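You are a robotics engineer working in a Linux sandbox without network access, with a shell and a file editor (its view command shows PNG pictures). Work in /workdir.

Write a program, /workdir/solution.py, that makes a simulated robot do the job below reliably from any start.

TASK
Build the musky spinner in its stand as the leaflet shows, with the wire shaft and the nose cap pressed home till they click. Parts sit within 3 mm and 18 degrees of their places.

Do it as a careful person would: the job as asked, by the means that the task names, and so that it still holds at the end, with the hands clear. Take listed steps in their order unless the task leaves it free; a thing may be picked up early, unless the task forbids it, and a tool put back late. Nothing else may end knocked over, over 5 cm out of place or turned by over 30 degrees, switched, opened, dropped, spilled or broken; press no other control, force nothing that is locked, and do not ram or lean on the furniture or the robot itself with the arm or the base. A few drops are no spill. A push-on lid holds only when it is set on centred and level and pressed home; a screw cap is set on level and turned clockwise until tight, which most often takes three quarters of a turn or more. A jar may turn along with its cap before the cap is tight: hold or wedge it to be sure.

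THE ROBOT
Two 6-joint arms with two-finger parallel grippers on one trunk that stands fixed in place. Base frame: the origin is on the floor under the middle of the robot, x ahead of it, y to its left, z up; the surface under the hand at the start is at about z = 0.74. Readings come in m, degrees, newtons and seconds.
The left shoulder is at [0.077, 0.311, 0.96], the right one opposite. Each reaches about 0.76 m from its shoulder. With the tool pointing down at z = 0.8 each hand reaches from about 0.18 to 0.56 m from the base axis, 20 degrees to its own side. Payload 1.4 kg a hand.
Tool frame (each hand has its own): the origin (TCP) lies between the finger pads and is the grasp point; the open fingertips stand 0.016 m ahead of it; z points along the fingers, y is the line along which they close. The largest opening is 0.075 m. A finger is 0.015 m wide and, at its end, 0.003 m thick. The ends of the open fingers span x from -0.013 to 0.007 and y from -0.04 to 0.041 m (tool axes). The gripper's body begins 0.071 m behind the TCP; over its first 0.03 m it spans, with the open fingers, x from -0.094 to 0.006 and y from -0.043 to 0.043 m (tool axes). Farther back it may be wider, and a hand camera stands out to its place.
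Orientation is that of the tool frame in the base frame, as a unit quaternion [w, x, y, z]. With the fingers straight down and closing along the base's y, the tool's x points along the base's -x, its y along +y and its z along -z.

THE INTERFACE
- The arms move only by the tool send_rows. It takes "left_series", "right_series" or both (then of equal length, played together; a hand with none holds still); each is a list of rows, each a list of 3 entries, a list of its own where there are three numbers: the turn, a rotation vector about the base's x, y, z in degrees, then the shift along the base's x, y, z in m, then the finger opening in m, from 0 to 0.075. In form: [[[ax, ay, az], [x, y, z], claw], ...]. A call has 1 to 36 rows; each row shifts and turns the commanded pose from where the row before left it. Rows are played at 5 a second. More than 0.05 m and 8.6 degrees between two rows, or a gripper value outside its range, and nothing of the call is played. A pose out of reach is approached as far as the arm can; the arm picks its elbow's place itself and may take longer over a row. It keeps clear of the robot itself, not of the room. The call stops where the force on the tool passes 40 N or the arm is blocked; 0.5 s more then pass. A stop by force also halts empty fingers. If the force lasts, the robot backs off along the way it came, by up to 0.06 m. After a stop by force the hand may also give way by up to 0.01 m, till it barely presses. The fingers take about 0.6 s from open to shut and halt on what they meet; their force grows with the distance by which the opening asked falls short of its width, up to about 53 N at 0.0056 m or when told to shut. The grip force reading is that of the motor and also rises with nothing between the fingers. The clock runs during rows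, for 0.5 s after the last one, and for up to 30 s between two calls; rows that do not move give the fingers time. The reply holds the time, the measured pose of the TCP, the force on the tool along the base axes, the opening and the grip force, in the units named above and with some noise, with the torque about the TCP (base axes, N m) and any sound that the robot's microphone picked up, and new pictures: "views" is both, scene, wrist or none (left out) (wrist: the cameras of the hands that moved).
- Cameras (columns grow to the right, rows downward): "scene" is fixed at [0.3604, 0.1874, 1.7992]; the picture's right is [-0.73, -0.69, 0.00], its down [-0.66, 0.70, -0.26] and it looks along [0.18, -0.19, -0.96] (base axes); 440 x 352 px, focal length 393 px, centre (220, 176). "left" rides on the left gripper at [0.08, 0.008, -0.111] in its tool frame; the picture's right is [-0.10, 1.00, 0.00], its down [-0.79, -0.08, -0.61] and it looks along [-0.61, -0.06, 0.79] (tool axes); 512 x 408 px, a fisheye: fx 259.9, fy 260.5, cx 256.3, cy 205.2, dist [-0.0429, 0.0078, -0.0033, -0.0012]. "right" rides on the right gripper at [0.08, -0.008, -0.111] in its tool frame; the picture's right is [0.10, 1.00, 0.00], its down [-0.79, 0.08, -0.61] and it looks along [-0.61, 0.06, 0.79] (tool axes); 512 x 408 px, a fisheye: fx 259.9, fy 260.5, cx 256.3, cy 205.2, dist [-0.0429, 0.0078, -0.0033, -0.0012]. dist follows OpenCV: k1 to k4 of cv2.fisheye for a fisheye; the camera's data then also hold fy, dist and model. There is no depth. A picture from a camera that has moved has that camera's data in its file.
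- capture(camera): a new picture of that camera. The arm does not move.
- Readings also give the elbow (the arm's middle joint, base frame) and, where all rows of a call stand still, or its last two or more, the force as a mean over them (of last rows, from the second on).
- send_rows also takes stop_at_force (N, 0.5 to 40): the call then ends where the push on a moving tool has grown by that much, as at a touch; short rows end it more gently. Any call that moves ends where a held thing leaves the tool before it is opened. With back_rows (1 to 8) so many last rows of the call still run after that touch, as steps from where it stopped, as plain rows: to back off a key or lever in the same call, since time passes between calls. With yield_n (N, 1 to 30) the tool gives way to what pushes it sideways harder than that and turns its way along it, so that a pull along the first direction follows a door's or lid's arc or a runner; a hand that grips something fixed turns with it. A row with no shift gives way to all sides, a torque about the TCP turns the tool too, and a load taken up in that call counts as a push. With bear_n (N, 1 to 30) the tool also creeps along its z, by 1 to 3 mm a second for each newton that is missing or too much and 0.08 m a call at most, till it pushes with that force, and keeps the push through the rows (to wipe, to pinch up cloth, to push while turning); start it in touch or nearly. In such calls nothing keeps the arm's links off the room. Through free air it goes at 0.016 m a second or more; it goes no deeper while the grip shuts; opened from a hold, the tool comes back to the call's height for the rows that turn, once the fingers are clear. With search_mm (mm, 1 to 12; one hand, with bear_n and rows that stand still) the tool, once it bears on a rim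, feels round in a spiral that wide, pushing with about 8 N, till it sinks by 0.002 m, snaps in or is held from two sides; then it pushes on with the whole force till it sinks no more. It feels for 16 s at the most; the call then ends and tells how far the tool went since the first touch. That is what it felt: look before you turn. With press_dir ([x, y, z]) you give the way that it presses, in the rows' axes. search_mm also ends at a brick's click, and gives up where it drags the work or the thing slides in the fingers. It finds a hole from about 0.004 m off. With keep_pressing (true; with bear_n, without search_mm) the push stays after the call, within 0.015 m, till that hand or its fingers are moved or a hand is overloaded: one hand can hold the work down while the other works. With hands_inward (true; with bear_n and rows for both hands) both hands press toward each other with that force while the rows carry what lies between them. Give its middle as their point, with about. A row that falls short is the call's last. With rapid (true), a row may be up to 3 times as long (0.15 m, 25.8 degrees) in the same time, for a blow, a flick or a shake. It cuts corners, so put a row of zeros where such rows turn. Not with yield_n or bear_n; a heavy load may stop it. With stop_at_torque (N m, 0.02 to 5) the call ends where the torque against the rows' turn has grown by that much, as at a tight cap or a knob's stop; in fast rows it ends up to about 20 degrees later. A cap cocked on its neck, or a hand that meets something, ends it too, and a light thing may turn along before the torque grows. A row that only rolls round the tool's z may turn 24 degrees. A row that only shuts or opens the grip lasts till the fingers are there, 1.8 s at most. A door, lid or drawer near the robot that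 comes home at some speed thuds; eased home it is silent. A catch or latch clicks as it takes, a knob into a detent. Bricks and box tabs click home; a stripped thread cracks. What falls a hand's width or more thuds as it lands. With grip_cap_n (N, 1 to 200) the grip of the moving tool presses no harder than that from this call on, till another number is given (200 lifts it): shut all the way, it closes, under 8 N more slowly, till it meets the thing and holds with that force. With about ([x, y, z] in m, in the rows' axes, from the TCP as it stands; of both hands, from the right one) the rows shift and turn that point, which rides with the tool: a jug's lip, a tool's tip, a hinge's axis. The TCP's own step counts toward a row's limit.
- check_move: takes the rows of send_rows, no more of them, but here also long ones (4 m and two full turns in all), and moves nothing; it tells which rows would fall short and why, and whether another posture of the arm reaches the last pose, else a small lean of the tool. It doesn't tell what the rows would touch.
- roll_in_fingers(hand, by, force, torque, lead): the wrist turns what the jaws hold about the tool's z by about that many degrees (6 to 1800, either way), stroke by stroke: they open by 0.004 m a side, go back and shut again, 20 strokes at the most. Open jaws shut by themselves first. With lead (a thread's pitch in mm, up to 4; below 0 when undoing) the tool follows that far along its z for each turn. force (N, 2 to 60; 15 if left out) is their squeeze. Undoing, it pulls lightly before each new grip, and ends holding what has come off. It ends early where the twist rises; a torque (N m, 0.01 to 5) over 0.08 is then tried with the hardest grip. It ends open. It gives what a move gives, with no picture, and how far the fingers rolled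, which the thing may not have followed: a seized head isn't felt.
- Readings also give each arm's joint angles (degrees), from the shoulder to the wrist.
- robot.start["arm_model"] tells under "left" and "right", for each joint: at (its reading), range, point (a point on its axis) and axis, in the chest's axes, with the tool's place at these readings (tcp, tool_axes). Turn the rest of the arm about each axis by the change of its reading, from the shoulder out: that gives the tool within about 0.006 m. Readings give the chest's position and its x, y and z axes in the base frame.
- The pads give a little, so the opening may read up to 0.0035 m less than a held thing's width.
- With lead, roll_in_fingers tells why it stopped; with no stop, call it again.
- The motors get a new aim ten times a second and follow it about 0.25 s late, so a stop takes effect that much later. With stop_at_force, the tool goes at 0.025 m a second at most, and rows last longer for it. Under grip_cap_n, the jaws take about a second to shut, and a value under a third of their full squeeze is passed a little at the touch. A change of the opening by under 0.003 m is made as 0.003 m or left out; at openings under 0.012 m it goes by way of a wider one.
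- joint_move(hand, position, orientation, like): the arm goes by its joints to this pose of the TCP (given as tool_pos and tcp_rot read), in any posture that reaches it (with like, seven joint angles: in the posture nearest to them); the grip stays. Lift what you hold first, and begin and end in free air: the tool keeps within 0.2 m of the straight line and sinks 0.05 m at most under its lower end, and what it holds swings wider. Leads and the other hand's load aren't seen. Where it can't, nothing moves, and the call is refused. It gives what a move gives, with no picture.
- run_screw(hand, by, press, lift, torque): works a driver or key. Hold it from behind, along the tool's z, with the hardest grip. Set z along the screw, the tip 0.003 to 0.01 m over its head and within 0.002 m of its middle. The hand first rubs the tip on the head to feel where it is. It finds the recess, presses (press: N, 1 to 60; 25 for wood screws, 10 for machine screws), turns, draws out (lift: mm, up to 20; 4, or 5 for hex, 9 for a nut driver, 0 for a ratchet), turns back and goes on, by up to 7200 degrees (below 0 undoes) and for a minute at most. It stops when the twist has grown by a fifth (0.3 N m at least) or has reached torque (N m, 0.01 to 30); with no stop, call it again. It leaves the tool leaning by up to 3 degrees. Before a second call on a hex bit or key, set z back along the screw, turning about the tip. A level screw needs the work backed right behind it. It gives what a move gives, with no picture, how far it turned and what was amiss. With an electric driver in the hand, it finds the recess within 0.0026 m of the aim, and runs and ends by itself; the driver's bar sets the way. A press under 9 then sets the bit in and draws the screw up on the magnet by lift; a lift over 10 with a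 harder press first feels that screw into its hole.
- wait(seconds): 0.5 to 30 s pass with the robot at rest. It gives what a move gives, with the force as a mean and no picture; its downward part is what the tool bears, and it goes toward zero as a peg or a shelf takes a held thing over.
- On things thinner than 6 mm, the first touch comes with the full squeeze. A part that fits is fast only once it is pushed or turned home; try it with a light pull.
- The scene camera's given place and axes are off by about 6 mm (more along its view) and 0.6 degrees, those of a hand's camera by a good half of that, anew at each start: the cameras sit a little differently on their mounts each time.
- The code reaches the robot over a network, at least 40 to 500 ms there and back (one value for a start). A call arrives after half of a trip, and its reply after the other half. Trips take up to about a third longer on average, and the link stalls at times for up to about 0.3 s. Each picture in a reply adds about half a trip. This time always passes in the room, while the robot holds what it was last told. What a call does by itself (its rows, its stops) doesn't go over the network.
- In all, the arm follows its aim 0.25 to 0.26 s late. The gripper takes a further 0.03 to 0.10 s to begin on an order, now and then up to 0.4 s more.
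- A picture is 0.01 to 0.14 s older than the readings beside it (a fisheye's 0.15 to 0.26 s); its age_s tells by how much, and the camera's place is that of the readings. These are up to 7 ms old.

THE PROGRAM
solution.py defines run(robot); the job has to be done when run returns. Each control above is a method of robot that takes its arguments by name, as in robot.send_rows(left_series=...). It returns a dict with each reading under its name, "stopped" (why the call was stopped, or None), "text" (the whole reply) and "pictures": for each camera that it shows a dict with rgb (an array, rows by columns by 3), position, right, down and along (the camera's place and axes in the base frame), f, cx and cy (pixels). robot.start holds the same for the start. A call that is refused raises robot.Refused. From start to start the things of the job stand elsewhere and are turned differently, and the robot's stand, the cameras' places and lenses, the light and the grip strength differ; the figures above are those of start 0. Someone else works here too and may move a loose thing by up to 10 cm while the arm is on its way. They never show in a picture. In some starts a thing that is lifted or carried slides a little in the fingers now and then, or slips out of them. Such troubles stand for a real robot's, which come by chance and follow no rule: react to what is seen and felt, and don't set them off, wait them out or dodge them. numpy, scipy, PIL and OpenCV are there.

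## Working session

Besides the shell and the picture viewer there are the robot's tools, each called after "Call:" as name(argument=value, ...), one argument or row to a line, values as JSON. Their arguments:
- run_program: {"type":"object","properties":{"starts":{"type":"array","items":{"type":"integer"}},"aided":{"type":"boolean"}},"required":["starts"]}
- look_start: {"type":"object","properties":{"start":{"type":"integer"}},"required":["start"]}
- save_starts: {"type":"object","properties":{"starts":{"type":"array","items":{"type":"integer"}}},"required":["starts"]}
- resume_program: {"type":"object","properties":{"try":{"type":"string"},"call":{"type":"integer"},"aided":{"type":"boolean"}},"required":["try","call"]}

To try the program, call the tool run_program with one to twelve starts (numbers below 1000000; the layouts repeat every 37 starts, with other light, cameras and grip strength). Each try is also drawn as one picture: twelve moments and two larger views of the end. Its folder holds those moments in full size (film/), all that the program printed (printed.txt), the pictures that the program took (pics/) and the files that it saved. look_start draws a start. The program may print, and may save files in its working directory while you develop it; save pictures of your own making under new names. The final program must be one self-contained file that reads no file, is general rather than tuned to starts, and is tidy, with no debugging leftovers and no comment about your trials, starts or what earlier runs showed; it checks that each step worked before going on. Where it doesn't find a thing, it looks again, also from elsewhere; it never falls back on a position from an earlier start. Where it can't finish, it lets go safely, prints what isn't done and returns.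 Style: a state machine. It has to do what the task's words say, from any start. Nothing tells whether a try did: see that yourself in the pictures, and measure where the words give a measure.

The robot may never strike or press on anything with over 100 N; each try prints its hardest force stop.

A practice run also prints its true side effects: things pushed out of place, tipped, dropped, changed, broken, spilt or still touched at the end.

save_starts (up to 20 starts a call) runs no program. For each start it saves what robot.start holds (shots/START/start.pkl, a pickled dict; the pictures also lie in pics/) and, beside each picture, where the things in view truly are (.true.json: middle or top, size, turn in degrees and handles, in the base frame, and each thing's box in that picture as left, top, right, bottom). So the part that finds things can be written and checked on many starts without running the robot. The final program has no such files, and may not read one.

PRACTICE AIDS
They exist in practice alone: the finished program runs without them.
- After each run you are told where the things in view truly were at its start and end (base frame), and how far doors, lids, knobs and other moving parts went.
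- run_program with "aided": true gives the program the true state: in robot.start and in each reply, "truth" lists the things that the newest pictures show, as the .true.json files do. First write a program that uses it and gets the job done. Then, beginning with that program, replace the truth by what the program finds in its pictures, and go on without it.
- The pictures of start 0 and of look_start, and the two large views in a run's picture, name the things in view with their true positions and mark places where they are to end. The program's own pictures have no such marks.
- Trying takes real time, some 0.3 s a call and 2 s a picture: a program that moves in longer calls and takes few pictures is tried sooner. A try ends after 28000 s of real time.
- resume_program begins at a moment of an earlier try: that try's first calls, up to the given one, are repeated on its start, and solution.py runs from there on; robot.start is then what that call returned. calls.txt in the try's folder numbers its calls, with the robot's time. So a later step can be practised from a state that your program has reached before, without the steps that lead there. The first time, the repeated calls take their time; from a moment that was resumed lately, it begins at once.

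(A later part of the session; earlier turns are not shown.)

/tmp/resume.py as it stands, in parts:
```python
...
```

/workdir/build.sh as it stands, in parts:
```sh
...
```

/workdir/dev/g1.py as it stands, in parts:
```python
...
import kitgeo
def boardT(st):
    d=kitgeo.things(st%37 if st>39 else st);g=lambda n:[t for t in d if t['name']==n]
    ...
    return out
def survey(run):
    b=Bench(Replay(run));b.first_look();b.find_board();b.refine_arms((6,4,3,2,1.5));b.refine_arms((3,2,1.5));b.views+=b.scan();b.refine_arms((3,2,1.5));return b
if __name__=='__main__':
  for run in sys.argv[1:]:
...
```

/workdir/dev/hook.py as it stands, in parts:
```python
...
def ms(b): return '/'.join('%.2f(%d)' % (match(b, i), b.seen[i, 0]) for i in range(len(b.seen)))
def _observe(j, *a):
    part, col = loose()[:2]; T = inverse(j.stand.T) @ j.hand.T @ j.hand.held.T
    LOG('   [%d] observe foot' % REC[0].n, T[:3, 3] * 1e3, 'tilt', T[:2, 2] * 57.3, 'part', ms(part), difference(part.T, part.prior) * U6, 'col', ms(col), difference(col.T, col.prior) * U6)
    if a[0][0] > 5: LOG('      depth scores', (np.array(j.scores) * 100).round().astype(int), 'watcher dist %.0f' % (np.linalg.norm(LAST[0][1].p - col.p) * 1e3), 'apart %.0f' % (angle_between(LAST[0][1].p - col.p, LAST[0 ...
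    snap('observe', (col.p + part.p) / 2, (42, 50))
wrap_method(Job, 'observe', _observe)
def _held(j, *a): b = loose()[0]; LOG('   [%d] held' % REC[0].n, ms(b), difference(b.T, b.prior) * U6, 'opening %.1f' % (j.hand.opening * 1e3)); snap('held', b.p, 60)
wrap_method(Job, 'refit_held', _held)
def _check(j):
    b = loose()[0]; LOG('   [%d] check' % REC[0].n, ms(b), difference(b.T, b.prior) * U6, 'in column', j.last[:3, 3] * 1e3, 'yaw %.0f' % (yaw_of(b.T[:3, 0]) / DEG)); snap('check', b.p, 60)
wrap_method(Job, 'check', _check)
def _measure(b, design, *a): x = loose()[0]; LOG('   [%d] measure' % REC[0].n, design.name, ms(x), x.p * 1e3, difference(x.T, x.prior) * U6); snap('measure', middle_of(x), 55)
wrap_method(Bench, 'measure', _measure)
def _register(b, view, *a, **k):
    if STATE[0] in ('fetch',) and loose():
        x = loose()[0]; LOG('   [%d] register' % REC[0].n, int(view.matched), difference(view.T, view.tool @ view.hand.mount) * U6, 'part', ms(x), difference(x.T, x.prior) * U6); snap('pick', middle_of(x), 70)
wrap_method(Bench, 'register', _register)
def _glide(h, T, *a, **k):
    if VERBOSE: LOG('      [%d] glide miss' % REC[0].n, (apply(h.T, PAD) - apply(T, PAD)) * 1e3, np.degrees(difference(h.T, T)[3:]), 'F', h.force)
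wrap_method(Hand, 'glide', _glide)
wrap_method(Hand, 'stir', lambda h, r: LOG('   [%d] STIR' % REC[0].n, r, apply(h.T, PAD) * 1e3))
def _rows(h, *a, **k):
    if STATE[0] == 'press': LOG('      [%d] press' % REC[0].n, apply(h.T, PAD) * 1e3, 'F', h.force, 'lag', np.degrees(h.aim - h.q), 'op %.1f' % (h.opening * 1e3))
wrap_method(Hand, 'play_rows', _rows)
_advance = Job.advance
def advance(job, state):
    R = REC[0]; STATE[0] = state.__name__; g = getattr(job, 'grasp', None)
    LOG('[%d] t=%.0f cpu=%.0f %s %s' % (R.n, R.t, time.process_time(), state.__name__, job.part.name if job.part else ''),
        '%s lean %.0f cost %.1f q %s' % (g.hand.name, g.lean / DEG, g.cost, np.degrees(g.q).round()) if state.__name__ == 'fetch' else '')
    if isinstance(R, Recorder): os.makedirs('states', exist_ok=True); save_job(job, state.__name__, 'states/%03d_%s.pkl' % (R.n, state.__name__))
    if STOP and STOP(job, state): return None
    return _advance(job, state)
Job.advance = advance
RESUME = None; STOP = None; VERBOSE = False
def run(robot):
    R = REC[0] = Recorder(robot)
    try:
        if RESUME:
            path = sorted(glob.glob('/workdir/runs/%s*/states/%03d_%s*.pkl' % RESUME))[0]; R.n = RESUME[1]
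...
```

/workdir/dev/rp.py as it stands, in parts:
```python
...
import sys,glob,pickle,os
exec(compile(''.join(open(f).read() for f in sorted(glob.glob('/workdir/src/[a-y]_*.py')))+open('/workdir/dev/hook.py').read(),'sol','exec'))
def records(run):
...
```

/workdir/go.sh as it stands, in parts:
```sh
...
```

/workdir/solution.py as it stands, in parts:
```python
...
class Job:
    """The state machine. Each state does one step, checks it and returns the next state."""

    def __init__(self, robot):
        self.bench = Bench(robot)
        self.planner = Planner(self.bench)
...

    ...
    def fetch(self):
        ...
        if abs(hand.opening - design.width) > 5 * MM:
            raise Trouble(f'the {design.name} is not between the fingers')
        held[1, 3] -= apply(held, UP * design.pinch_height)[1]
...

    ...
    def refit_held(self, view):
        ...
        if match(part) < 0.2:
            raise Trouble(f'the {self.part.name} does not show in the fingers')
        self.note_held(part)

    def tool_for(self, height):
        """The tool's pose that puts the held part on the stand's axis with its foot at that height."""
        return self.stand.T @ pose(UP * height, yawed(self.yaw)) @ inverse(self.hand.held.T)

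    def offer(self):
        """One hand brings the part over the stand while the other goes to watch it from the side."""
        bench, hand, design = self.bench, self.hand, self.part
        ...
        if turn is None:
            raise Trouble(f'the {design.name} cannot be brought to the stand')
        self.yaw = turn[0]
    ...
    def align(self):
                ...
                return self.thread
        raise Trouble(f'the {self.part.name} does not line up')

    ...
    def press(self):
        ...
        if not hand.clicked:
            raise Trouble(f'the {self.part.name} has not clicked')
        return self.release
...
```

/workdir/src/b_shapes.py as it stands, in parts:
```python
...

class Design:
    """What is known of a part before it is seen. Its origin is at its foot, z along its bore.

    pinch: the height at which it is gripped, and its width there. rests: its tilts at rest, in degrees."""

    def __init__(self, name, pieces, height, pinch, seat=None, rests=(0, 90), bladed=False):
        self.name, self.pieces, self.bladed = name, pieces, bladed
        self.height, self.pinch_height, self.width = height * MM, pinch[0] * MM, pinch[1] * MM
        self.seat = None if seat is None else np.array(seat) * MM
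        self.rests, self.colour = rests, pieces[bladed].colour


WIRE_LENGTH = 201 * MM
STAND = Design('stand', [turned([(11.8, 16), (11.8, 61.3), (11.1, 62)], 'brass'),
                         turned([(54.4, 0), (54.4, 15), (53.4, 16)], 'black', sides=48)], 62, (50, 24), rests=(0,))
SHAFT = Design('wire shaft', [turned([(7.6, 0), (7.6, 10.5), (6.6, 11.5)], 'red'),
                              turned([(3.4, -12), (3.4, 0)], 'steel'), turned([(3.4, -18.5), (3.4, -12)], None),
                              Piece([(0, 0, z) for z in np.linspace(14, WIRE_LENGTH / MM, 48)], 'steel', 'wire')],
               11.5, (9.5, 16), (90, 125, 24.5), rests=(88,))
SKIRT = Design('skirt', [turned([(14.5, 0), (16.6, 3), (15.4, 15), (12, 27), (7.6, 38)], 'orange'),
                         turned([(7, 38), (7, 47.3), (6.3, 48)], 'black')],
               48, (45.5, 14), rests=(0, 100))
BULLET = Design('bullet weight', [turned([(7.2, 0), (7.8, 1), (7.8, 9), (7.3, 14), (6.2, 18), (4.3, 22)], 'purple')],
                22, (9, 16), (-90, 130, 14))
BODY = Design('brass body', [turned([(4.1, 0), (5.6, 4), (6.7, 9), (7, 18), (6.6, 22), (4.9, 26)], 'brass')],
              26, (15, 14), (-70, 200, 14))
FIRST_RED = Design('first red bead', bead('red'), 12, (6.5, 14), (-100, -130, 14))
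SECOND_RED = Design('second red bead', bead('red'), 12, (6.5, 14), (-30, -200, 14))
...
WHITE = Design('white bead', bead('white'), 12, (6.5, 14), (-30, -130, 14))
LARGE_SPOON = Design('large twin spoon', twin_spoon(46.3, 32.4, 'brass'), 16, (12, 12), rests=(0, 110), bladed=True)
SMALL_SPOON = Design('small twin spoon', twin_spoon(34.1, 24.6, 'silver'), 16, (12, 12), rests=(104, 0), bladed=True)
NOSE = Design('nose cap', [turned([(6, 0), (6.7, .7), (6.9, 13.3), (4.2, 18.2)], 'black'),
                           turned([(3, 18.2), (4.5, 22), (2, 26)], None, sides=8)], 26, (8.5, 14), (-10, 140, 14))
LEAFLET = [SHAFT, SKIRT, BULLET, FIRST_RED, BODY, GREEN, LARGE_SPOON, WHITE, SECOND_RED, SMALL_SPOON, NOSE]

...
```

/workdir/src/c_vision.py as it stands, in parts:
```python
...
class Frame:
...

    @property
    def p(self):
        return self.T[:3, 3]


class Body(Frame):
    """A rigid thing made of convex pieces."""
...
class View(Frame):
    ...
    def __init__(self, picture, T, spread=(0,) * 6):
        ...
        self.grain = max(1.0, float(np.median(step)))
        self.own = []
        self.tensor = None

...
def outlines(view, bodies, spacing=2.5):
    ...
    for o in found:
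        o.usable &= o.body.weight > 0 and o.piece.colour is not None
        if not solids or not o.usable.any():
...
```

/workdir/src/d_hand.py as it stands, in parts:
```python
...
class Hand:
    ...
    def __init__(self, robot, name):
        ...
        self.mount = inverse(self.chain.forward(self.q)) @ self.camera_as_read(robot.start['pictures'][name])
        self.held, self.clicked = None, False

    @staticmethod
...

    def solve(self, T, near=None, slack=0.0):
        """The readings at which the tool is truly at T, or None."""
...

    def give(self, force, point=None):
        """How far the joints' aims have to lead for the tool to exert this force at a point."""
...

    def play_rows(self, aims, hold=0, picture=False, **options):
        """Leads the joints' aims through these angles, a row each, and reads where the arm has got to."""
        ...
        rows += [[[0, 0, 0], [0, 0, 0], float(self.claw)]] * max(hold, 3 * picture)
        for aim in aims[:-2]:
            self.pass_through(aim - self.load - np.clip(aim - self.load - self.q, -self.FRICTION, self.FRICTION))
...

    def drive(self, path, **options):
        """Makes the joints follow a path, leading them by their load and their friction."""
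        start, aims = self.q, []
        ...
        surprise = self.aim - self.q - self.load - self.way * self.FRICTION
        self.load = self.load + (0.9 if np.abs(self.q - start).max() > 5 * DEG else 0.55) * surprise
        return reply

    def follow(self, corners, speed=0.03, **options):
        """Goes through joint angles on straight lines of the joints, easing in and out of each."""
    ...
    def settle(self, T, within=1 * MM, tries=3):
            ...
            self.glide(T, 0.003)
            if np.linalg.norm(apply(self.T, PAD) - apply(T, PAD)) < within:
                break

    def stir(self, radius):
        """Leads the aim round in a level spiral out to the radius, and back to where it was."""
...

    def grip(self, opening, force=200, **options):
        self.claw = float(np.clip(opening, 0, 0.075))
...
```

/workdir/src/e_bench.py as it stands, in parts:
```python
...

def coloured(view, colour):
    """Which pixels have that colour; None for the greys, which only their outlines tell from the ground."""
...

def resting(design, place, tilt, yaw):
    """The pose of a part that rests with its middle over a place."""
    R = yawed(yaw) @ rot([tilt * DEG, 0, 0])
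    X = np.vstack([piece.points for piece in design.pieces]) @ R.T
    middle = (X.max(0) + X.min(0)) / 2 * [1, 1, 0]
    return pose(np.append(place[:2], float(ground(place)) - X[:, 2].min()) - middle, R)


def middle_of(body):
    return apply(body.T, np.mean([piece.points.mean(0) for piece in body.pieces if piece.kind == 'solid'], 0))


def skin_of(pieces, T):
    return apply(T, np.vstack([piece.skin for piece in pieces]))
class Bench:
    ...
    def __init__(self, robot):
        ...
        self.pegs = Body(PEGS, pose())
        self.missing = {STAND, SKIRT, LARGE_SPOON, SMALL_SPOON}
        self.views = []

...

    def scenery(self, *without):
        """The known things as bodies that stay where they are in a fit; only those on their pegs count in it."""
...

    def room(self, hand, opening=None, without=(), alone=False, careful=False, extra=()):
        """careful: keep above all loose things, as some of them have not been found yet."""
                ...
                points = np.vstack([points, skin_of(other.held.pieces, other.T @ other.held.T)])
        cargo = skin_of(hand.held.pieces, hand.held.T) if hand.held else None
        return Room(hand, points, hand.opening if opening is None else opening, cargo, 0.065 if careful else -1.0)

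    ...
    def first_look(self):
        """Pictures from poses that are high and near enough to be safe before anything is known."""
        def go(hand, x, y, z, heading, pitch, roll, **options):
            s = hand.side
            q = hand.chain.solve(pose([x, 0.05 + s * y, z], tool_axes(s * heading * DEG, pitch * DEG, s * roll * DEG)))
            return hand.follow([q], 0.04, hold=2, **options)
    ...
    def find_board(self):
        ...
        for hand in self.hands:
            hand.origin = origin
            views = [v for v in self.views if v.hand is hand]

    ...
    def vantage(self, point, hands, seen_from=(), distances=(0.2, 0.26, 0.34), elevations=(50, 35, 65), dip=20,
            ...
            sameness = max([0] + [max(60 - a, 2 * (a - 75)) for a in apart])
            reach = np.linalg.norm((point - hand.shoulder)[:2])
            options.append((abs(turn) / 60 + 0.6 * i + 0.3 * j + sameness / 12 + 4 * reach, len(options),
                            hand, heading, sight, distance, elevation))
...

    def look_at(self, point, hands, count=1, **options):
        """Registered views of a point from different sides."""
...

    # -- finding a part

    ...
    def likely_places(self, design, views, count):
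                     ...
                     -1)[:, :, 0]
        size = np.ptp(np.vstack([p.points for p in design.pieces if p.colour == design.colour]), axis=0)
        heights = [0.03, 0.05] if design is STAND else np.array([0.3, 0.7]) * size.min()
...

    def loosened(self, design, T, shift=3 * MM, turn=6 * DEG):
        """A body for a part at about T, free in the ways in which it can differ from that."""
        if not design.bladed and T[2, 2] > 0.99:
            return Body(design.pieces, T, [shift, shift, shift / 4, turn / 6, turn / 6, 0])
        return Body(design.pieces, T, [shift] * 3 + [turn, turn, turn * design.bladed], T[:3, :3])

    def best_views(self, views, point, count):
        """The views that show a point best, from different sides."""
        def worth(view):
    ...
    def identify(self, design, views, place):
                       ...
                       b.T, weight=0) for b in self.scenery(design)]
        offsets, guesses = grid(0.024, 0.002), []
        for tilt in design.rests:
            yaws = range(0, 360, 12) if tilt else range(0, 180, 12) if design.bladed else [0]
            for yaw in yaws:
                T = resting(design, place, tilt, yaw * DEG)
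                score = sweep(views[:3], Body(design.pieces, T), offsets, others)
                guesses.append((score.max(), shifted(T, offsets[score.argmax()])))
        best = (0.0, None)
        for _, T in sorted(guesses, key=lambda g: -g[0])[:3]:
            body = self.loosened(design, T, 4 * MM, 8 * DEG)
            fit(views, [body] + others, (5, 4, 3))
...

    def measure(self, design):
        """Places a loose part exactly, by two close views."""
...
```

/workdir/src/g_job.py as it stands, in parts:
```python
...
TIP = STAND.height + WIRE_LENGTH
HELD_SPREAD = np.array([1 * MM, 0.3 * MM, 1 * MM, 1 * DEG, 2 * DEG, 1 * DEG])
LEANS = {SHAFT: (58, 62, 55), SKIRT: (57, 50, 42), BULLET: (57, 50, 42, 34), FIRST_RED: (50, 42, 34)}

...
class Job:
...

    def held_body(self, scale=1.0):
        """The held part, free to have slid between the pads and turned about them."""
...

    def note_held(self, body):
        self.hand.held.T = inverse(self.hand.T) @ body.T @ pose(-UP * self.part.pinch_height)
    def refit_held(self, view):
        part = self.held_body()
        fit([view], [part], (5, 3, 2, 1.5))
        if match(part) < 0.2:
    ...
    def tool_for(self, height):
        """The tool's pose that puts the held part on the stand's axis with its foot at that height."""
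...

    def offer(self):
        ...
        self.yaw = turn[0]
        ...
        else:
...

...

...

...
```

View /tmp/p.png

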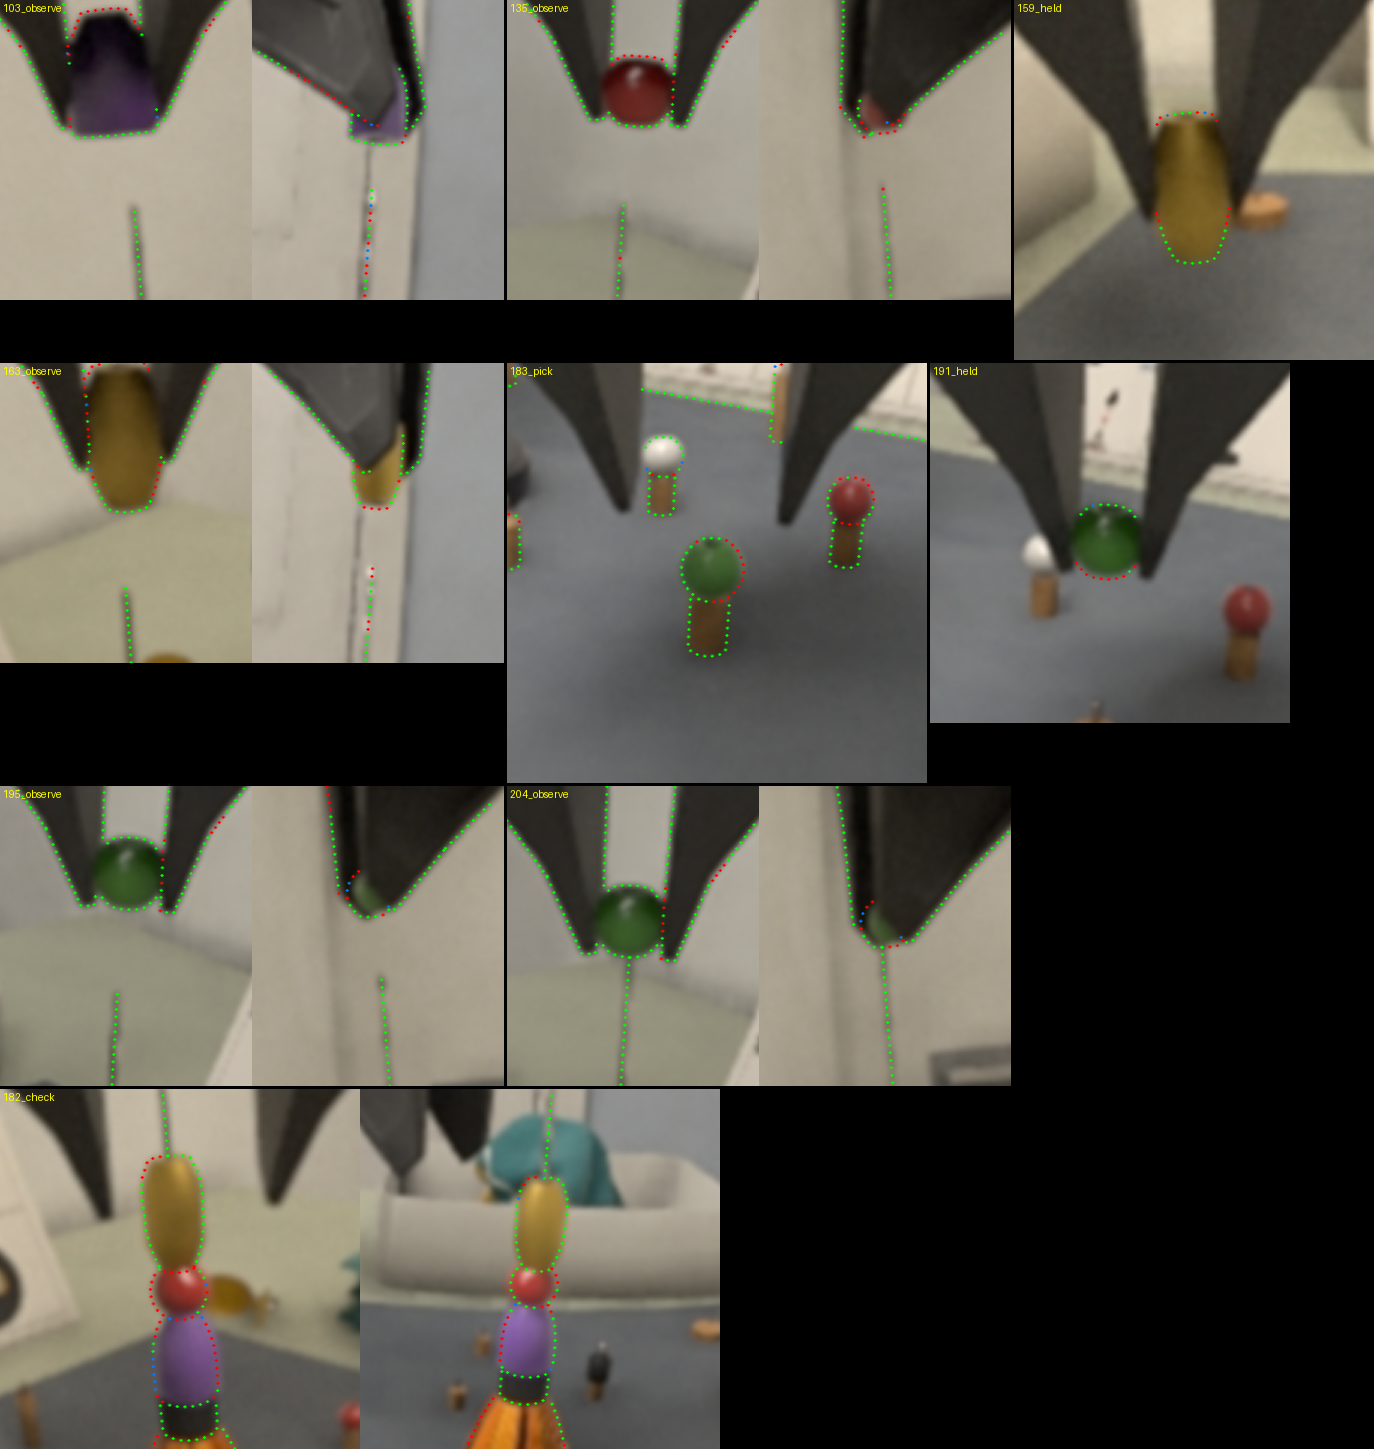

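```bash
cd /workdir && cat > dev/ed.py <<'E'
def sub(f,a,b,n=1):
    f=f if '/' in f else __import__('glob').glob('/workdir/src/%s_*.py'%f)[0]
    s=open(f).read(); assert s.count(a)>=1,(f,a); open(f,'w').write(s.replace(a,b) if n==0 else s.replace(a,b,n))
def between(f,a,b,new):
    f=f if '/' in f else __import__('glob').glob('/workdir/src/%s_*.py'%f)[0]
    s=open(f).read(); i=s.index(a); j=len(s) if b is None else s.index(b,i+1); open(f,'w').write(s[:i]+new+s[j:])
E
cd dev && python - <<'E'
from ed import *
sub('c',"        self.own = []\n","        self.own, self.blind_to = [], None\n")
sub('c',"o.usable &= o.body.weight > 0 and o.piece.colour is not None","o.usable &= o.body.weight > 0 and o.piece.colour is not None and o.body is not view.blind_to")
sub('d','''    def drive(self, path, **options):
        """Makes the joints follow a path, leading them by their load and their friction."""''','''    def drive(self, path, free=True, **options):
        """Makes the joints follow a path, leading them by their load and their friction.

        free: the tool touches nothing, so where the joints end tells their load."""''')
sub('d',"        self.load = self.load + (0.9","        self.load = self.load + free * (0.9")
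between('d',"    def stir(self","    def grip(self",'''    def sway(self, shifts):
        """Leads the aim through shifts from where it is, and tells where the pads are then."""
        rest, J = self.aim, self.chain.jacobian(self.aim)[1]
        self.play_rows([rest + np.linalg.solve(J, np.append(d, [0, 0, 0])) for d in shifts], hold=2)
        return apply(self.T, PAD)

    def stir(self, radius):
        """Leads the aim twice round a level circle, and back to its middle."""
        self.sway([yawed(k * 50 * DEG) @ [radius, 0, 0] for k in range(15)] + [np.zeros(3)])

''')
between('g',"    def held_body(self","    def note_held",'''    def held_body(self, depth=0.0):
        """The held part, free to have slid between the pads and turned about them.

        depth: how free it is along the line of sight of the hand's own camera, which cannot judge that."""
        hand, pad = self.hand, UP * self.part.pinch_height
        sight, across = unit((PAD - hand.mount[:3, 3]) * [1, 0, 1]), np.array([0.0, 1.0, 0.0])
        axes = hand.T[:3, :3] @ np.column_stack([sight, across, cross(sight, across)])
        body = Body([p.placed(pose(-pad)) for p in self.part.pieces], hand.T @ hand.held.T @ pose(pad),
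                    [depth, 0.3 * MM, 1 * MM, 1 * DEG, 2 * DEG, 1 * DEG], axes)
        body.sight = axes[:, 0]
        return body

''')
between('g',"        part = self.held_body()\n        column","        if min(match(part, 0)",'''        column = self.column(STAND.height if self.part is SHAFT else TIP, 2 * MM, 0.3 * DEG)
        if reaches[0] > 5:
            part = theirs.blind_to = self.held_body()
            fit([mine, theirs], [fingers, part, column], reaches)
            theirs.blind_to, reaches = None, (2.5, 2, 1.5)
            depths = np.arange(-5, 5.1, 0.5) * MM * (not self.part.hidden)
            scores = [support(theirs, Body(part.pieces, shifted(part.T, d * part.sight)), [fingers])
                      * math.exp(-0.5 * (d / (9 * MM)) ** 2) for d in depths]
            self.scores = scores
            part.T = shifted(part.T, depths[np.argmax(scores)] * part.sight)
            self.note_held(part)
        part = self.held_body(0 if self.part.hidden else 0.7 * MM)
        theirs.blind_to = part if self.part.hidden else None
        fit([mine, theirs], [fingers, part, column], reaches)
''')
sub('g',"HELD_SPREAD = np.array([1 * MM, 0.3 * MM, 1 * MM, 1 * DEG, 2 * DEG, 1 * DEG])\n","PROBES = np.array([0, 1.8, -1.8, 3.6, -3.6, 0, 5.2, -5.2]) * MM\n")
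sub('g',"return self.stand.T @ pose(UP * height, yawed(self.yaw)) @ inverse(self.hand.held.T)","return self.stand.T @ pose(UP * height + self.bias, yawed(self.yaw)) @ inverse(self.hand.held.T)")
sub('g',"        self.yaw = turn[0]\n","        self.yaw, self.bias, self.probes = turn[0], np.zeros(3), 0\n")
sub('g',"lead = apply(T, -UP * TANG * (self.part is SHAFT))","lead = apply(T, -UP * TANG * (self.part is SHAFT)) - self.bias")
sub('g',"120 * DEG, (-8","108 * DEG, (-8")
between('g',"    def thread(self)","    def lower(self",'''    def thread(self):
        """Sets the part on; where it stays up, it is tried a little nearer and farther."""
        hand, entry = self.hand, entry_height(self.part)
        depth = unit((hand.T[:3, :3] @ (PAD - hand.mount[:3, 3])) * [1, 1, 0])
        hand.clicked = False
        hand.glide(self.tool_for(entry - 6 * MM), 0.0015, free=False, hold=2)
        if self.offset()[1] > entry - 3 * MM:
            hand.stir(1.8 * MM)
        if self.offset()[1] < entry - 2.5 * MM and self.is_on(depth):
            return self.lower
        hand.glide(self.tool_for(entry + 12 * MM), 0.002)
        self.probes += 1
        if self.probes == len(PROBES):
            raise Trouble(f'the {self.part.name} does not go on')
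        self.bias = PROBES[self.probes] * depth
        return self.align

    def is_on(self, depth):
        """Whether the wire is in the part's bore: a bead is tugged both ways, the others are seen there."""
        hand, entry = self.hand, entry_height(self.part)
        hand.glide(self.tool_for(entry - 9 * MM), 0.0015, free=False, hold=2)
        if self.offset()[1] > entry - 5 * MM:
            return False
        if self.part.hidden:
            ends = [hand.sway([depth * s * MM for s in steps]) for steps in ((2, 4), (-3, -6, -8))]
            hand.sway([depth * 2 * MM, depth * 4 * MM])
            self.tugged = (ends[0] - ends[1]) @ depth
            return (ends[0] - ends[1]) @ depth < 4.5 * MM
        self.observe((3, 2, 1.5))
        return self.offset()[0] < 3 * MM

''')
sub('g',"hand.glide(self.tool_for(stage), 0.003)","hand.glide(self.tool_for(stage), 0.003, hold=1)")
sub('b',"        self.rests, self.colour = rests, pieces[bladed].colour\n","        self.rests, self.colour = rests, pieces[bladed].colour\n        self.hidden = height == 12\n")
sub('b',"26, (8.5, 14), (-10","26, (10.5, 14), (-10")
sub('b',"22, (9, 16), (-90","22, (10.5, 16), (-90")
sub('/workdir/dev/hook.py',"wrap_method(Hand, 'stir'","wrap_method(Job, 'is_on', lambda j, d: LOG('   [%d] is_on' % REC[0].n, 'offset', np.array(j.offset()[:2]) * 1e3, 'tug %.1f' % (getattr(j, 'tugged', 0) * 1e3)))\nwrap_method(Hand, 'stir'")
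sub('/workdir/dev/hook.py',"if a[0][0] > 5: LOG(","if a[0][0] > 5 and not j.part.hidden: LOG(")
E
cd .. && ./go.sh 023 182 choose; tail -2 runs/023*/calls.txt; head -2 runs/023*/calls.txt
```

```text
203 491.8 s capture
204 492.1 s capture
1 4.1 s send_rows
2 4.3 s capture
```

Call:
resume_program(
  try="023_start0",
  call=182,
)

```text
start 0: the program ran to its end; ended at 508 s after 31 calls; force stops 0; side effects: none; picture: runs/024_start0/film.png
truly, at the start (base frame, m): wire stand middle [0.464, 0.029, 0.78], turned 106.0 degrees; silicone skirt middle [0.463, 0.35, 0.773], turned 39.0 degrees; bullet weight middle [0.45, 0.201, 0.774], turned -87.0 degrees; glass bead middle [0.455, -0.059, 0.769], turned -87.0 degrees; brass body middle [0.466, 0.272, 0.776], turned -87.0 degrees; glass bead middle [0.459, -0.129, 0.769], turned -87.0 degrees; large twin spoon middle [0.712, -0.172, 0.77], turned 167.0 degrees; glass bead middle [0.525, -0.055, 0.769], turned -87.0 degrees; glass bead middle [0.529, -0.125, 0.769], turned -87.0 degrees; small twin spoon middle [0.492, 0.128, 0.76], turned -110.0 degrees; wire shaft middle [0.63, 0.206, 0.865], turned -87.0 degrees; nose cap middle [0.53, 0.216, 0.776], turned -87.0 degrees; teal t-shirt middle [0.526, 0.514, 0.779], its own corners (two of the hem, then the upper outer ends) [[0.521, 0.434, 0.746], [0.503, 0.509, 0.745], [0.624, 0.531, 0.745], [0.453, 0.453, 0.747]], the middle of its top edge [0.579, 0.606, 0.746], 17% lying open; shallow basket middle [0.536, 0.505, 0.78], turned 0.0 degrees; folded teal t-shirt middle [0.532, -0.352, 0.792], turned -90.0 degrees; spinner kit board middle [0.548, 0.076, 0.77], turned -87.0 degrees
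truly, at the end (base frame, m): wire stand middle [0.464, 0.029, 0.78], turned 106.0 degrees; silicone skirt middle [0.464, 0.029, 0.847], turned -76.0 degrees; bullet weight middle [0.463, 0.028, 0.882], turned -149.0 degrees; glass bead middle [0.464, 0.028, 0.899], turned -59.0 degrees; brass body middle [0.464, 0.028, 0.918], turned -149.0 degrees; glass bead middle [0.465, 0.029, 0.937], turned -77.0 degrees; large twin spoon middle [0.709, -0.235, 0.754], turned 179.0 degrees; glass bead middle [0.525, -0.055, 0.769], turned -87.0 degrees; glass bead middle [0.529, -0.125, 0.769], turned -87.0 degrees; small twin spoon middle [0.492, 0.128, 0.76], turned -110.0 degrees; wire shaft middle [0.464, 0.029, 0.903], turned -117.0 degrees; nose cap middle [0.53, 0.216, 0.776], turned -87.0 degrees; folded teal t-shirt middle [0.532, -0.352, 0.792], turned -90.0 degrees; folded teal t-shirt middle [0.537, -0.357, 0.771], turned -89.0 degrees; folded teal t-shirt middle [0.539, -0.353, 0.75], turned -91.0 degrees; spinner kit board middle [0.548, 0.076, 0.77], turned -87.0 degrees
Trouble('the large twin spoon is not where it was')
```

```bash
cd /workdir && cat > lg.sh <<'E'
#!/bin/bash
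# lg.sh run : compact log
cut -c1-${2:-190} /workdir/runs/$1*/log.txt | sed 's/  */ /g' | grep -v '^ *[~^]*$'
E
chmod +x lg.sh; ./lg.sh 024
```

```text
[182] t=444 cpu=1 choose brass body 
[182] t=444 cpu=3 fetch green bead right lean 42 cost 0.3 q [ 19. 23. 131. -14. 79. -11.]
 [183] register 169 [ 0.28 -0.11 0.51 -0.1 0.02 -0.07] part 0.58(26) [ 0.29 -0.22 0.01 0. 0. 0. ]
 [191] held 0.89(18) [ 0.03 -0. 0.08 -0.04 0.06 0. ] opening 12.0
[191] t=464 cpu=4 offer green bead 
[193] t=472 cpu=4 align green bead 
 [195] observe foot [ -0.39 -1.69 280.05] tilt [-0.01 -0.12] part 1.00(18)/0.00(0) [-0. 0. -0.01 -0.06 0.07 0. ] col 0.84(96)/0.81(187) [-0.03 0.35 0.04 0.06 0.05 0. ]
 [197] observe foot [ 0.6 0.48 276.3 ] tilt [-0.02 -0.14] part 1.00(18)/0.00(0) [-0. 0. -0. -0.06 0.07 0. ] col 0.95(99)/0.84(188) [-0.01 0.27 0.12 0.03 0.03 0. ]
 [199] observe foot [ -0.34 0.3 271.43] tilt [0.35 0.19] part 1.00(18)/0.00(0) [-0.01 0.01 -0.02 -0.08 0.1 0. ] col 0.91(112)/0.85(186) [ 0.16 -0.28 0.21 0.02 0.03 0. ]
[199] t=477 cpu=5 thread green bead 
 [204] is_on offset [ 0.06 255.29] tug 2.2
[204] t=487 cpu=5 lower green bead 
[207] t=495 cpu=5 release green bead 
[209] t=499 cpu=6 check green bead 
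 [211] check 1.00(16)/0.95(19) [ 0.21 0.04 -0.05 0.01 0.01 0. ] in column [ 0.37 0.11 181.33] yaw 10
[211] t=499 cpu=6 choose green bead 
 [213] measure large twin spoon 0.11(93)/0.10(93) [ 150.98 -257.62 30.39] [-0.61 -0.44 -0.26 -1.28 -0.72 -1.06]
Traceback (most recent call last):
 File "solution.py", line 1822, in run
 while state: state = job.advance(state)
 File "solution.py", line 1813, in advance
 return _advance(job, state)
 File "solution.py", line 1433, in advance
 return state()
 File "solution.py", line 1494, in choose
 self.bench.measure(design)
 File "solution.py", line 1287, in measure
 raise Trouble(f'the {design.name} is not where it was')
<run_path>.Trouble: the large twin spoon is not where it was
```

```bash
cd /workdir/dev && cat kitgeo.py | head -30; cat > lay.py <<'E'
from lib import *
import kitgeo
src=open('g1.py').read();exec(src[src.index('def boardT'):src.index('def survey')])
if __name__=='__main__':
  for st in range(37):
    T=boardT(st);tr=truth(st);s='%2d B(%.2f %5.2f)'%(st,*T[:2,3])
    for D,k in ((STAND,'St'),(SKIRT,'Sk'),(LARGE_SPOON,'L'),(SMALL_SPOON,'S')):
        if D not in tr: s+=' %s ---'%k;continue
        p,yaw,tilt=tr[D];w=apply(T,p);r=[np.hypot(w[0]-.06,w[1]-y) for y in (.3,-.3)]
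        s+=' | %s(%4.0f %4.0f) '%(k,p[0]*1e3,p[1]*1e3)+('r %.2f %.2f'%tuple(r) if D is STAND else 'r%.2f'%min(r))+(' t%3.0f'%tilt if D.bladed else '')
    print(s)
E
python lay.py
```

```text
import json,numpy as np
np.set_printoptions(precision=4,suppress=True)
def things(i):
    d=[]
    for c in ('scene','right','left'):
        for t in json.load(open(f'/workdir/shots/{i}/pics/000_{c}.true.json'))['things']:
            if not any(u['name']==t['name'] and u['centre']==t['centre'] for u in d): d.append(t)
    return d
if __name__=='__main__':
  allp=[]
  for i in range(37):
    d=things(i);g=lambda n:[t for t in d if t['name']==n]
    if not g('spinner kit board') or len(g('glass bead'))<4 or not g('nose cap') or not g('brass body') or not g('bullet weight'): continue
    B=g('spinner kit board')[0];c=np.array(B['centre'][:2])
    beads=sorted([np.array(t['centre'][:2]) for t in g('glass bead')],key=lambda p:(p[0]-c[0]>-0.06,p[1]))
    P=np.array(beads+[np.array(g(n)[0]['centre'][:2]) for n in ('bullet weight','brass body','nose cap','wire shaft')])-c
    allp.append((np.radians(B['yaw']+90),P))
  R=lambda a:np.array([[np.cos(a),-np.sin(a)],[np.sin(a),np.cos(a)]])
  M=np.mean([P@R(a) for a,P in allp],0)
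  for it in range(3):
    Q=[]
    for a,P in allp:
        Pc=P-P.mean(0);Mc=M-M.mean(0);a2=np.arctan2((Mc[:,0]*Pc[:,1]-Mc[:,1]*Pc[:,0]).sum(),(Mc*Pc).sum());Q.append(P@R(a2))
    M=np.mean(Q,0)
  print(len(allp));print(np.c_[M,np.std(Q,0)])
 0 B(0.55  0.08) | St( -86  -43) r 0.49 0.52 | Sk( -69  278) r0.41 | L( 150 -257) r0.66 t  8 | S( -52   55) r0.46 t104
 1 B(0.48  0.02) | St(  -6  -53) r 0.53 0.50 | Sk( -43  243) r0.39 | L( 109 -224) r0.54 t  0 | S( -67  129) r0.39 t104
 2 B(0.48  0.12) | St( -40    3) r 0.42 0.57 | Sk( 100  277) r0.54 | L( 107 -244) r0.55 t  0 | S( 165 -115) r0.65 t 93
 3 B(0.49  0.14) | St( -50  -21) r 0.42 0.57 | Sk( 166  205) r0.60 | L(  27 -198) r0.51 t  0 | S(  70  -59) r0.54 t104
 4 B(0.53  0.09) | St( -41    7) r 0.48 0.59 | Sk( -40  252) r0.43 | L( -19 -269) r0.48 t  0 | S(  85  193) r0.55 t 85
 5 B(0.55  0.07) | St( -22    5) r 0.52 0.60 | Sk(   1  183) r0.49 | L(  35 -188) r0.56 t  0 | S( 103   63) r0.62 t104
 6 B(0.49  0.14) | St( -70  -12) r 0.40 0.56 | Sk(  93  267) r0.53 | L(  52 -248) r0.52 t  0 | S(  42  -49) r0.52 t104
 7 B(0.54  0.09) | St( -83   24) r 0.44 0.58 | Sk(  54  216) r0.54 | L(   3 -248) r0.50 t  0 | S(  74   13) r0.59 t104
 8 B(0.51  0.12) | St(  68   25) r 0.54 0.68 | Sk(  50  243) r0.51 | L(  54 -229) r0.54 t  0 | S( -35    2) r0.45 t104
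 9 B(0.45  0.12) | St( -39  -12) r 0.40 0.54 | Sk(-137  171) r0.25 | L(  71 -169) r0.53 t110 | S( 122  -40) r0.55 t104
10 B(0.45  0.09) | St( -26   17) r 0.41 0.55 | Sk(-135  126) r0.27 | L(  30 -222) r0.46 t  0 | S( -22 -113) r0.47 t104
11 B(0.48  0.13) | St( -77  -23) r 0.39 0.53 | Sk(  24  191) r0.44 | L(  94 -232) r0.55 t  5 | S( 194   28) r0.63 t110
12 B(0.49  0.13) | St(  44  -42) r 0.52 0.61 | Sk(  63  259) r0.49 | L( 111 -275) r0.57 t100 | S(  16 -134) r0.54 t104
13 B(0.49  0.13) | St( -52  -28) r 0.43 0.55 | Sk(-118  215) r0.31 | L( 118 -216) r0.59 t  0 | S(  79   21) r0.53 t104
14 B(0.49  0.13) | St( -38   22) r 0.42 0.60 | Sk( 150  213) r0.58 | L(  59 -255) r0.53 t  0 | S(   8  -94) r0.52 t104
15 B(0.48  0.14) | St(  67  -10) r 0.52 0.65 | Sk( -21  241) r0.41 | L(  74 -257) r0.52 t  0 | S(  61 -114) r0.55 t104
16 B(0.55 -0.03) | St( -70  -16) r 0.54 0.49 | Sk(-150  167) r0.37 | L(-150 -168) r0.36 t  0 | S( 183   14) r0.73 t114
17 B(0.48  0.14) | St(  71   19) r 0.51 0.67 | Sk(  -4  188) r0.41 | L(-127   45) r0.32 t  0 | S( 184  146) r0.60 t119
18 B(0.40  0.14) | St( -93  -30) r 0.31 0.48 | Sk( -25  263) r0.34 | L( 123 -212) r0.51 t  0 | S(  27   19) r0.40 t104
19 B(0.50  0.08) | St(  10   -0) r 0.50 0.58 | Sk(-114  180) r0.32 | L(  73 -187) r0.55 t  0 | S( -53  -51) r0.48 t104
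20 B(0.50  0.14) | St( -85   26) r 0.37 0.58 | Sk(-157  205) r0.28 | L( 127 -230) r0.60 t  0 | S(  19  -67) r0.51 t104
21 B(0.50  0.13) | St(   8  -36) r 0.49 0.59 | Sk( 106  254) r0.55 | L( 168 -255) r0.63 t  8 | S( -26   74) r0.42 t104
22 B(0.40  0.14) | St( 111   22) r 0.47 0.65 | Sk( -63  266) r0.29 | L(-164   41) r0.22 t100 | S(  23   29) r0.39 t104
23 B(0.43  0.13) | St(  52  -30) r 0.47 0.58 | Sk(-124  197) r0.25 | L( 111 -243) r0.52 t110 | S( 123  164) r0.49 t104
24 B(0.49  0.13) | St( -57   -4) r 0.41 0.56 | Sk( -46  251) r0.39 | L(  48 -221) r0.52 t  0 | S( 107  -46) r0.58 t104
25 B(0.39  0.12) | St( -30   19) r 0.34 0.54 | Sk(-120  232) r0.22 | L( 165 -212) r0.54 t100 | S(  83   50) r0.43 t104
26 B(0.52  0.09) | St( -19  -33) r 0.51 0.57 | Sk(   2  243) r0.47 | L(  23 -190) r0.53 t  0 | S(  74    7) r0.57 t104
27 B(0.48  0.14) | St( -94  -11) r 0.37 0.54 | Sk( 128  249) r0.57 | L( 141 -188) r0.61 t  0 | S(  38  -92) r0.53 t104
28 B(0.48  0.13) | St( -10  -23) r 0.46 0.58 | Sk( 145  218) r0.57 | L(  49 -276) r0.50 t100 | S( -12 -169) r0.49 t104
29 B(0.48  0.13) | St( -64   13) r 0.39 0.57 | Sk( 166  231) r0.59 | L(  10 -263) r0.46 t  0 | S(  50   -4) r0.50 t104
30 B(0.45  0.12) | St(-101    4) r 0.34 0.51 | Sk(  65  194) r0.45 | L(  48 -219) r0.48 t  0 | S(  52   74) r0.45 t104
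31 B(0.39  0.13) | St( -82  -15) r 0.32 0.48 | Sk(-157  133) r0.18 | L( 135 -190) r0.53 t  0 | S( 105  169) r0.44 t104
32 B(0.40  0.12) | St( -83   34) r 0.29 0.52 | Sk(  15  208) r0.35 | L(  80 -252) r0.46 t  0 | S( 125 -112) r0.55 t104
33 B(0.44  0.12) | St(-105   -4) r 0.34 0.50 | Sk( 111  261) r0.50 | L(  91 -246) r0.51 t  0 | S( 154  -95) r0.61 t104
34 B(0.55 -0.01) | St( -61  -15) r 0.53 0.51 | Sk(  38  218) r0.53 | L(-112 -218) r0.38 t104 | S( 163   -8) r0.71 t 93
35 B(0.55  0.08) | St( -87  -24) r 0.47 0.53 | Sk( 133  248) r0.63 | L( 146 -213) r0.64 t  0 | S(  51   48) r0.57 t104
36 B(0.54  0.09) | St(  -6   36) r 0.51 0.64 | Sk(-122  198) r0.37 | L(  -2 -286) r0.48 t120 | S(  11  -78) r0.57 t104
```

```bash
cd /workdir/dev && python - <<'E'
from ed import *
# ---- vision
sub('c',"        self.own, self.blind_to = [], None\n","        self.own = []\n")
sub('c'," and o.body is not view.blind_to","")
# ---- hand
sub('d',"        self.held, self.clicked = None, False\n","        self.held, self.burden, self.clicked = None, 0.0, False\n")
between('d',"    def give(self","    def play_rows",'''    def give(self, force, q):
        """How far the joints' aims have to lead for the pads to exert this force."""
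        T, J = self.chain.jacobian(q + self.errors[:6])
        return J.T @ np.append(force, cross(T[:3, :3] @ PAD, force)) / self.STIFFNESS

    def lead(self, q):
        """How far the aims lead the joints there, for their load, their friction and what the hand carries."""
        return self.load + self.way * self.FRICTION + self.give(self.burden * UP, q)

''')
between('d',"        for aim in aims[:-2]:","    def follow",'''        lag = self.lead(self.q) - self.way * self.FRICTION
        for aim in aims[:-2]:
            self.pass_through(np.clip(self.q, aim - lag - self.FRICTION, aim - lag + self.FRICTION))
        for first in range(0, len(rows), 36):
            views = 'wrist' if picture and first + 36 >= len(rows) else 'none'
            try:
                reply = self.robot.send_rows(**{self.name + '_series': rows[first:first + 36]}, views=views, **options)
            except self.robot.Refused as refusal:
                reply = dict(self.robot.wait(seconds=0.5), stopped=str(refusal))
            self.clicked |= re.search('heard:.*(snap|click)', reply['text']) is not None
            if reply['stopped']:
                self.read(reply)
                self.aim, self.load = self.q, -self.give(self.burden * UP, self.q)
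                raise Trouble(reply['stopped'])
        self.read(reply)
        self.aim = aims[-1] if len(aims) else self.aim
        return reply

    def drive(self, path, free=True, **options):
        """Makes the joints follow a path. free: the tool touches nothing, so where they end tells their load."""
        start, aims = self.q, []
        for last, q in zip([start] + path, path):
            self.way = np.clip(self.way + (q - last) / (0.25 * DEG), -1, 1)
            aims.append(q + self.lead(q))
        reply = self.play_rows(aims, **options)
        if free:
            trust = 0.9 if np.abs(self.q - start).max() > 5 * DEG else 0.55
            self.load = self.load + trust * (self.aim - self.q - self.lead(self.q))
        return reply

    def bear(self, weight):
        """Takes up a weight that rests in the fingers, or gives it back to its support, without moving it."""
        change, self.burden = self.give((weight - self.burden) * UP, self.q), weight
        if change.any():
            self.play_rows([self.aim + change * share for share in np.linspace(0.1, 1, 10)], hold=2)

''')
sub('d',"    @property\n    def shoulder","    @property\n    def pads(self):\n        return apply(self.T, PAD)\n\n    @property\n    def shoulder")
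sub('d',"np.linalg.norm(apply(self.T, PAD) - apply(T, PAD))","np.linalg.norm(self.pads - apply(T, PAD))")
sub('d',"        return apply(self.T, PAD)\n\n    def stir","        return self.pads\n\n    def stir")
sub('d',"    def solve(self, T, near=None","    def span(self, points):\n        \"\"\"The level distance of points from the shoulder.\"\"\"\n        return np.linalg.norm((points - self.shoulder)[..., :2], axis=-1)\n\n    def solve(self, T, near=None")
# ---- shapes
between('b',"class Design:","WIRE_LENGTH =",'''class Design:
    """What is known of a part before it is seen. Its origin is at its foot, z along its bore.

    pinch: the height at which it is gripped, and its width there. seat: its place in the kit, if it has one.
    rests: its tilts at rest, in degrees. leans: the angles between the fingers and its bore that suit it best."""

    def __init__(self, name, pieces, height, pinch, seat=None, rests=(0, 90), leans=(42, 50, 34, 58), weight=0.0):
        self.name, self.pieces, self.rests, self.weight = name, pieces, rests, weight
        self.height, self.pinch_height, self.width = height * MM, pinch[0] * MM, pinch[1] * MM
        self.seat = None if seat is None else np.array(seat) * MM
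        self.leans = leans + tuple(a for a in (66, 74, 82, 90, 25, 100, 12, 110, 0) if a not in leans)
        self.bladed, self.tiny = 'spoon' in name, 'bead' in name
        self.colour = pieces[self.bladed].colour
        self.mark = np.vstack([piece.points for piece in pieces if piece.colour == self.colour])
        self.points = np.vstack([piece.points for piece in pieces])


''')
sub('b',"62, (50, 24), rests=(0,))","62, (50, 24),\n               rests=(0,), leans=(30, 20, 40, 48), weight=8.5)")
sub('b',"rests=(88,))","rests=(88,), leans=(58, 62, 55))")
sub('b',"rests=(0, 100))","rests=(0, 100), leans=(57, 50, 42, 34))")
sub('b',"22, (10.5, 16), (-90, 130, 14))","22, (10.5, 16), (-90, 130, 14), leans=(57, 50, 42, 34))")
sub('b',"(-100, -130, 14))","(-100, -130, 14), leans=(50, 42, 34))")
sub('b',", bladed=True)",")",0)
sub('b',"LEAFLET = [","PRESSED = (SHAFT, NOSE)\nLEAFLET = [")
# ---- bench
between('e',"def resting(","def skin_of",'''def resting(design, place, tilt, yaw):
    """The pose of a part that rests with the middle of its coloured portion over a place."""
    R = yawed(yaw) @ rot([tilt * DEG, 0, 0])
    middle = R @ design.mark.mean(0) * [1, 1, 0]
    return pose(np.append(place[:2], float(ground(place)) - (design.points @ R[2]).min()) - middle, R)


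def middle_of(design, T):
    return apply(T, design.mark.mean(0))


''')
sub('e',"        self.missing = {STAND, SKIRT, LARGE_SPOON, SMALL_SPOON}\n","        self.missing = dict.fromkeys([STAND, SKIRT, LARGE_SPOON, SMALL_SPOON])\n")
sub('e',"    def scenery(self",'''    def place(self, design, T):
        """Notes where a thing is; the stand stays upright and keeps what is built on it."""
        if design is STAND:
            T = pose([*T[:2, 3], float(ground(T[:3, 3]))])
        self.things[design] = Body(self.things[design].pieces if design in self.things else design.pieces, T)
        self.missing.pop(design, None)

    def lose(self, design, near):
        """Notes that a thing has to be looked for, and where to begin."""
        self.missing[design] = np.array([near[0], near[1], 0.01])
        if design is not STAND:
            self.things.pop(design, None)

    def scenery(self''')
sub('e',"reach = np.linalg.norm((point - hand.shoulder)[:2])\n            options.append((abs(turn) / 60 + 0.6 * i + 0.3 * j + sameness / 12 + 4 * reach,","options.append((abs(turn) / 60 + 0.6 * i + 0.3 * j + sameness / 12 + 4 * hand.span(point),")
between('e',"    def look_at(self","    # -- finding a part",'''    def look_at(self, point, count=2, hands=None, **options):
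        """Registered views of a point from different sides."""
        views = []
        for _ in range(count):
            choice = self.vantage(point, hands or [hand for hand in self.hands if not hand.held],
                                  [unit(point - v.p) for v in views], **options)
            if choice:
                hand, q = choice
                hand.claw = 0.075
                views.append(self.register(hand.view(self.travel(hand, q, picture=True)),
                                           without=options.get('without', ())))
        return views

    def scan(self, spots):
        """Views of these places of both halves of the table, so many of each."""
        views = []
        for side, (x, y, count) in itertools.product(self.hands, spots):
            views += self.look_at(np.array([x, y * side.side, 0.01]), count, None if side.held else [side],
                                  distances=(0.24, 0.3, 0.38))
        return views

''')
sub('e',"size = np.ptp(np.vstack([p.points for p in design.pieces if p.colour == design.colour]), axis=0)","size = np.ptp(design.mark, axis=0)")
between('e',"    def loosened(self","    def best_views",'''    def loosened(self, design, T, shift=3 * MM, turn=6 * DEG):
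        """A body for a part at about T, free in the ways in which it can differ from that."""
        pieces = self.things[design].pieces if design in self.things else design.pieces
        if not design.bladed and T[2, 2] > 0.99:
            return Body(pieces, T, [shift, shift, shift / 4, turn / 6, turn / 6, 0])
        return Body(pieces, T, [shift] * 3 + [turn, turn, turn * design.bladed], T[:3, :3])

''')
between('e',"        offsets, guesses = grid","        best = (0.0, None)\n        for _, T in",'''        offsets, guesses = grid(0.024, 0.002), []
        if design.seat is not None and np.linalg.norm((design.seat - place)[:2]) < 0.025:
            guesses.append((1.0, pose(design.seat)))
        for tilt in design.rests:
            step = 3 if design is SHAFT else 12
            for yaw in range(0, 360, step) if tilt else range(0, 180, step) if design.bladed else [0]:
                T = resting(design, place, tilt, yaw * DEG)
                score = sweep(views[:3], Body(design.pieces, T), offsets, others)
                guesses.append((score.max(), shifted(T, offsets[score.argmax()])))
''')
between('e',"    def measure(self",None,'''    def locate(self, design):
        """Looks for a missing thing: round its last place, then all over the board, then beside it."""
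        if self.missing[design] is not None:
            self.views += self.look_at(self.missing[design], distances=(0.3, 0.26, 0.36), without=[design])
        for spots in ((), ON_BOARD, OFF_BOARD):
            self.views += self.scan(spots)
            quality, body = self.search(design, self.views)
            if 0.25 < quality < 0.7:
                self.views += self.look_at(middle_of(design, body.T), without=[design])
                quality, body = self.search(design, self.views)
            if quality > 0.55:
                return self.place(design, body.T)
        self.views = []
        raise Trouble(f'the {design.name} is nowhere to be seen')

    def measure(self, design):
        """Places a loose thing exactly, by two close views."""
        T = self.things[design].T
        views = self.look_at(middle_of(design, T), distances=(0.17, 0.21, 0.26, 0.34), without=[design])
        body = self.loosened(design, T, 2 * MM, 5 * DEG)
        others = [Body(b.pieces, b.T, weight=0) for b in self.scenery(design)]
        fit(views, [body] + others, (5, 3))
        fit([v.loosen([0.4 * MM] * 3 + [0.08 * DEG] * 3) for v in views], [body] + others, (3, 2, 1.5))
        if match(body) < 0.55:
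            self.lose(design, T[:3, 3])
            raise Trouble(f'the {design.name} is not where it was')
        self.place(design, body.T)
''')
sub('e',"def coloured(view","# Places to look at, mirrored for the right hand, and from how many sides.\nON_BOARD = ((-0.09, 0.19, 1), (0.09, 0.22, 2), (0.11, 0.03, 2), (-0.07, 0.03, 1))\nOFF_BOARD = ((-0.2, 0.08, 2), (-0.17, 0.26, 1), (0.0, 0.3, 2), (0.19, 0.25, 2), (0.2, 0.08, 2))\n\n\ndef coloured(view")
E
cat > /workdir/src/f_plan.py <<'E'


# ---------------------------------------------------------------- how to hold a part and where to put it

STANDOFF, LIFT, EASE = 30 * MM, 36 * MM, 4 * MM
TANG = 18.5 * MM
TIP = STAND.height + WIRE_LENGTH


def seat_height(design):
    """The height of a part's foot over the stand's foot, once it is built in."""
    if design is NOSE:
        return TIP - 13 * MM
    return STAND.height + sum(d.height for d in LEAFLET[:LEAFLET.index(design)])


def entry_height(design):
    """The height of a part's foot when it begins to enter."""
    return STAND.height + TANG if design is SHAFT else TIP


def hover_height(design):
    """The height of a part's foot at which all of it is well above what it goes onto."""
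    return (STAND.height if design is SHAFT else TIP) - design.points[:, 2].min() + 16 * MM


def release_height(design, held):
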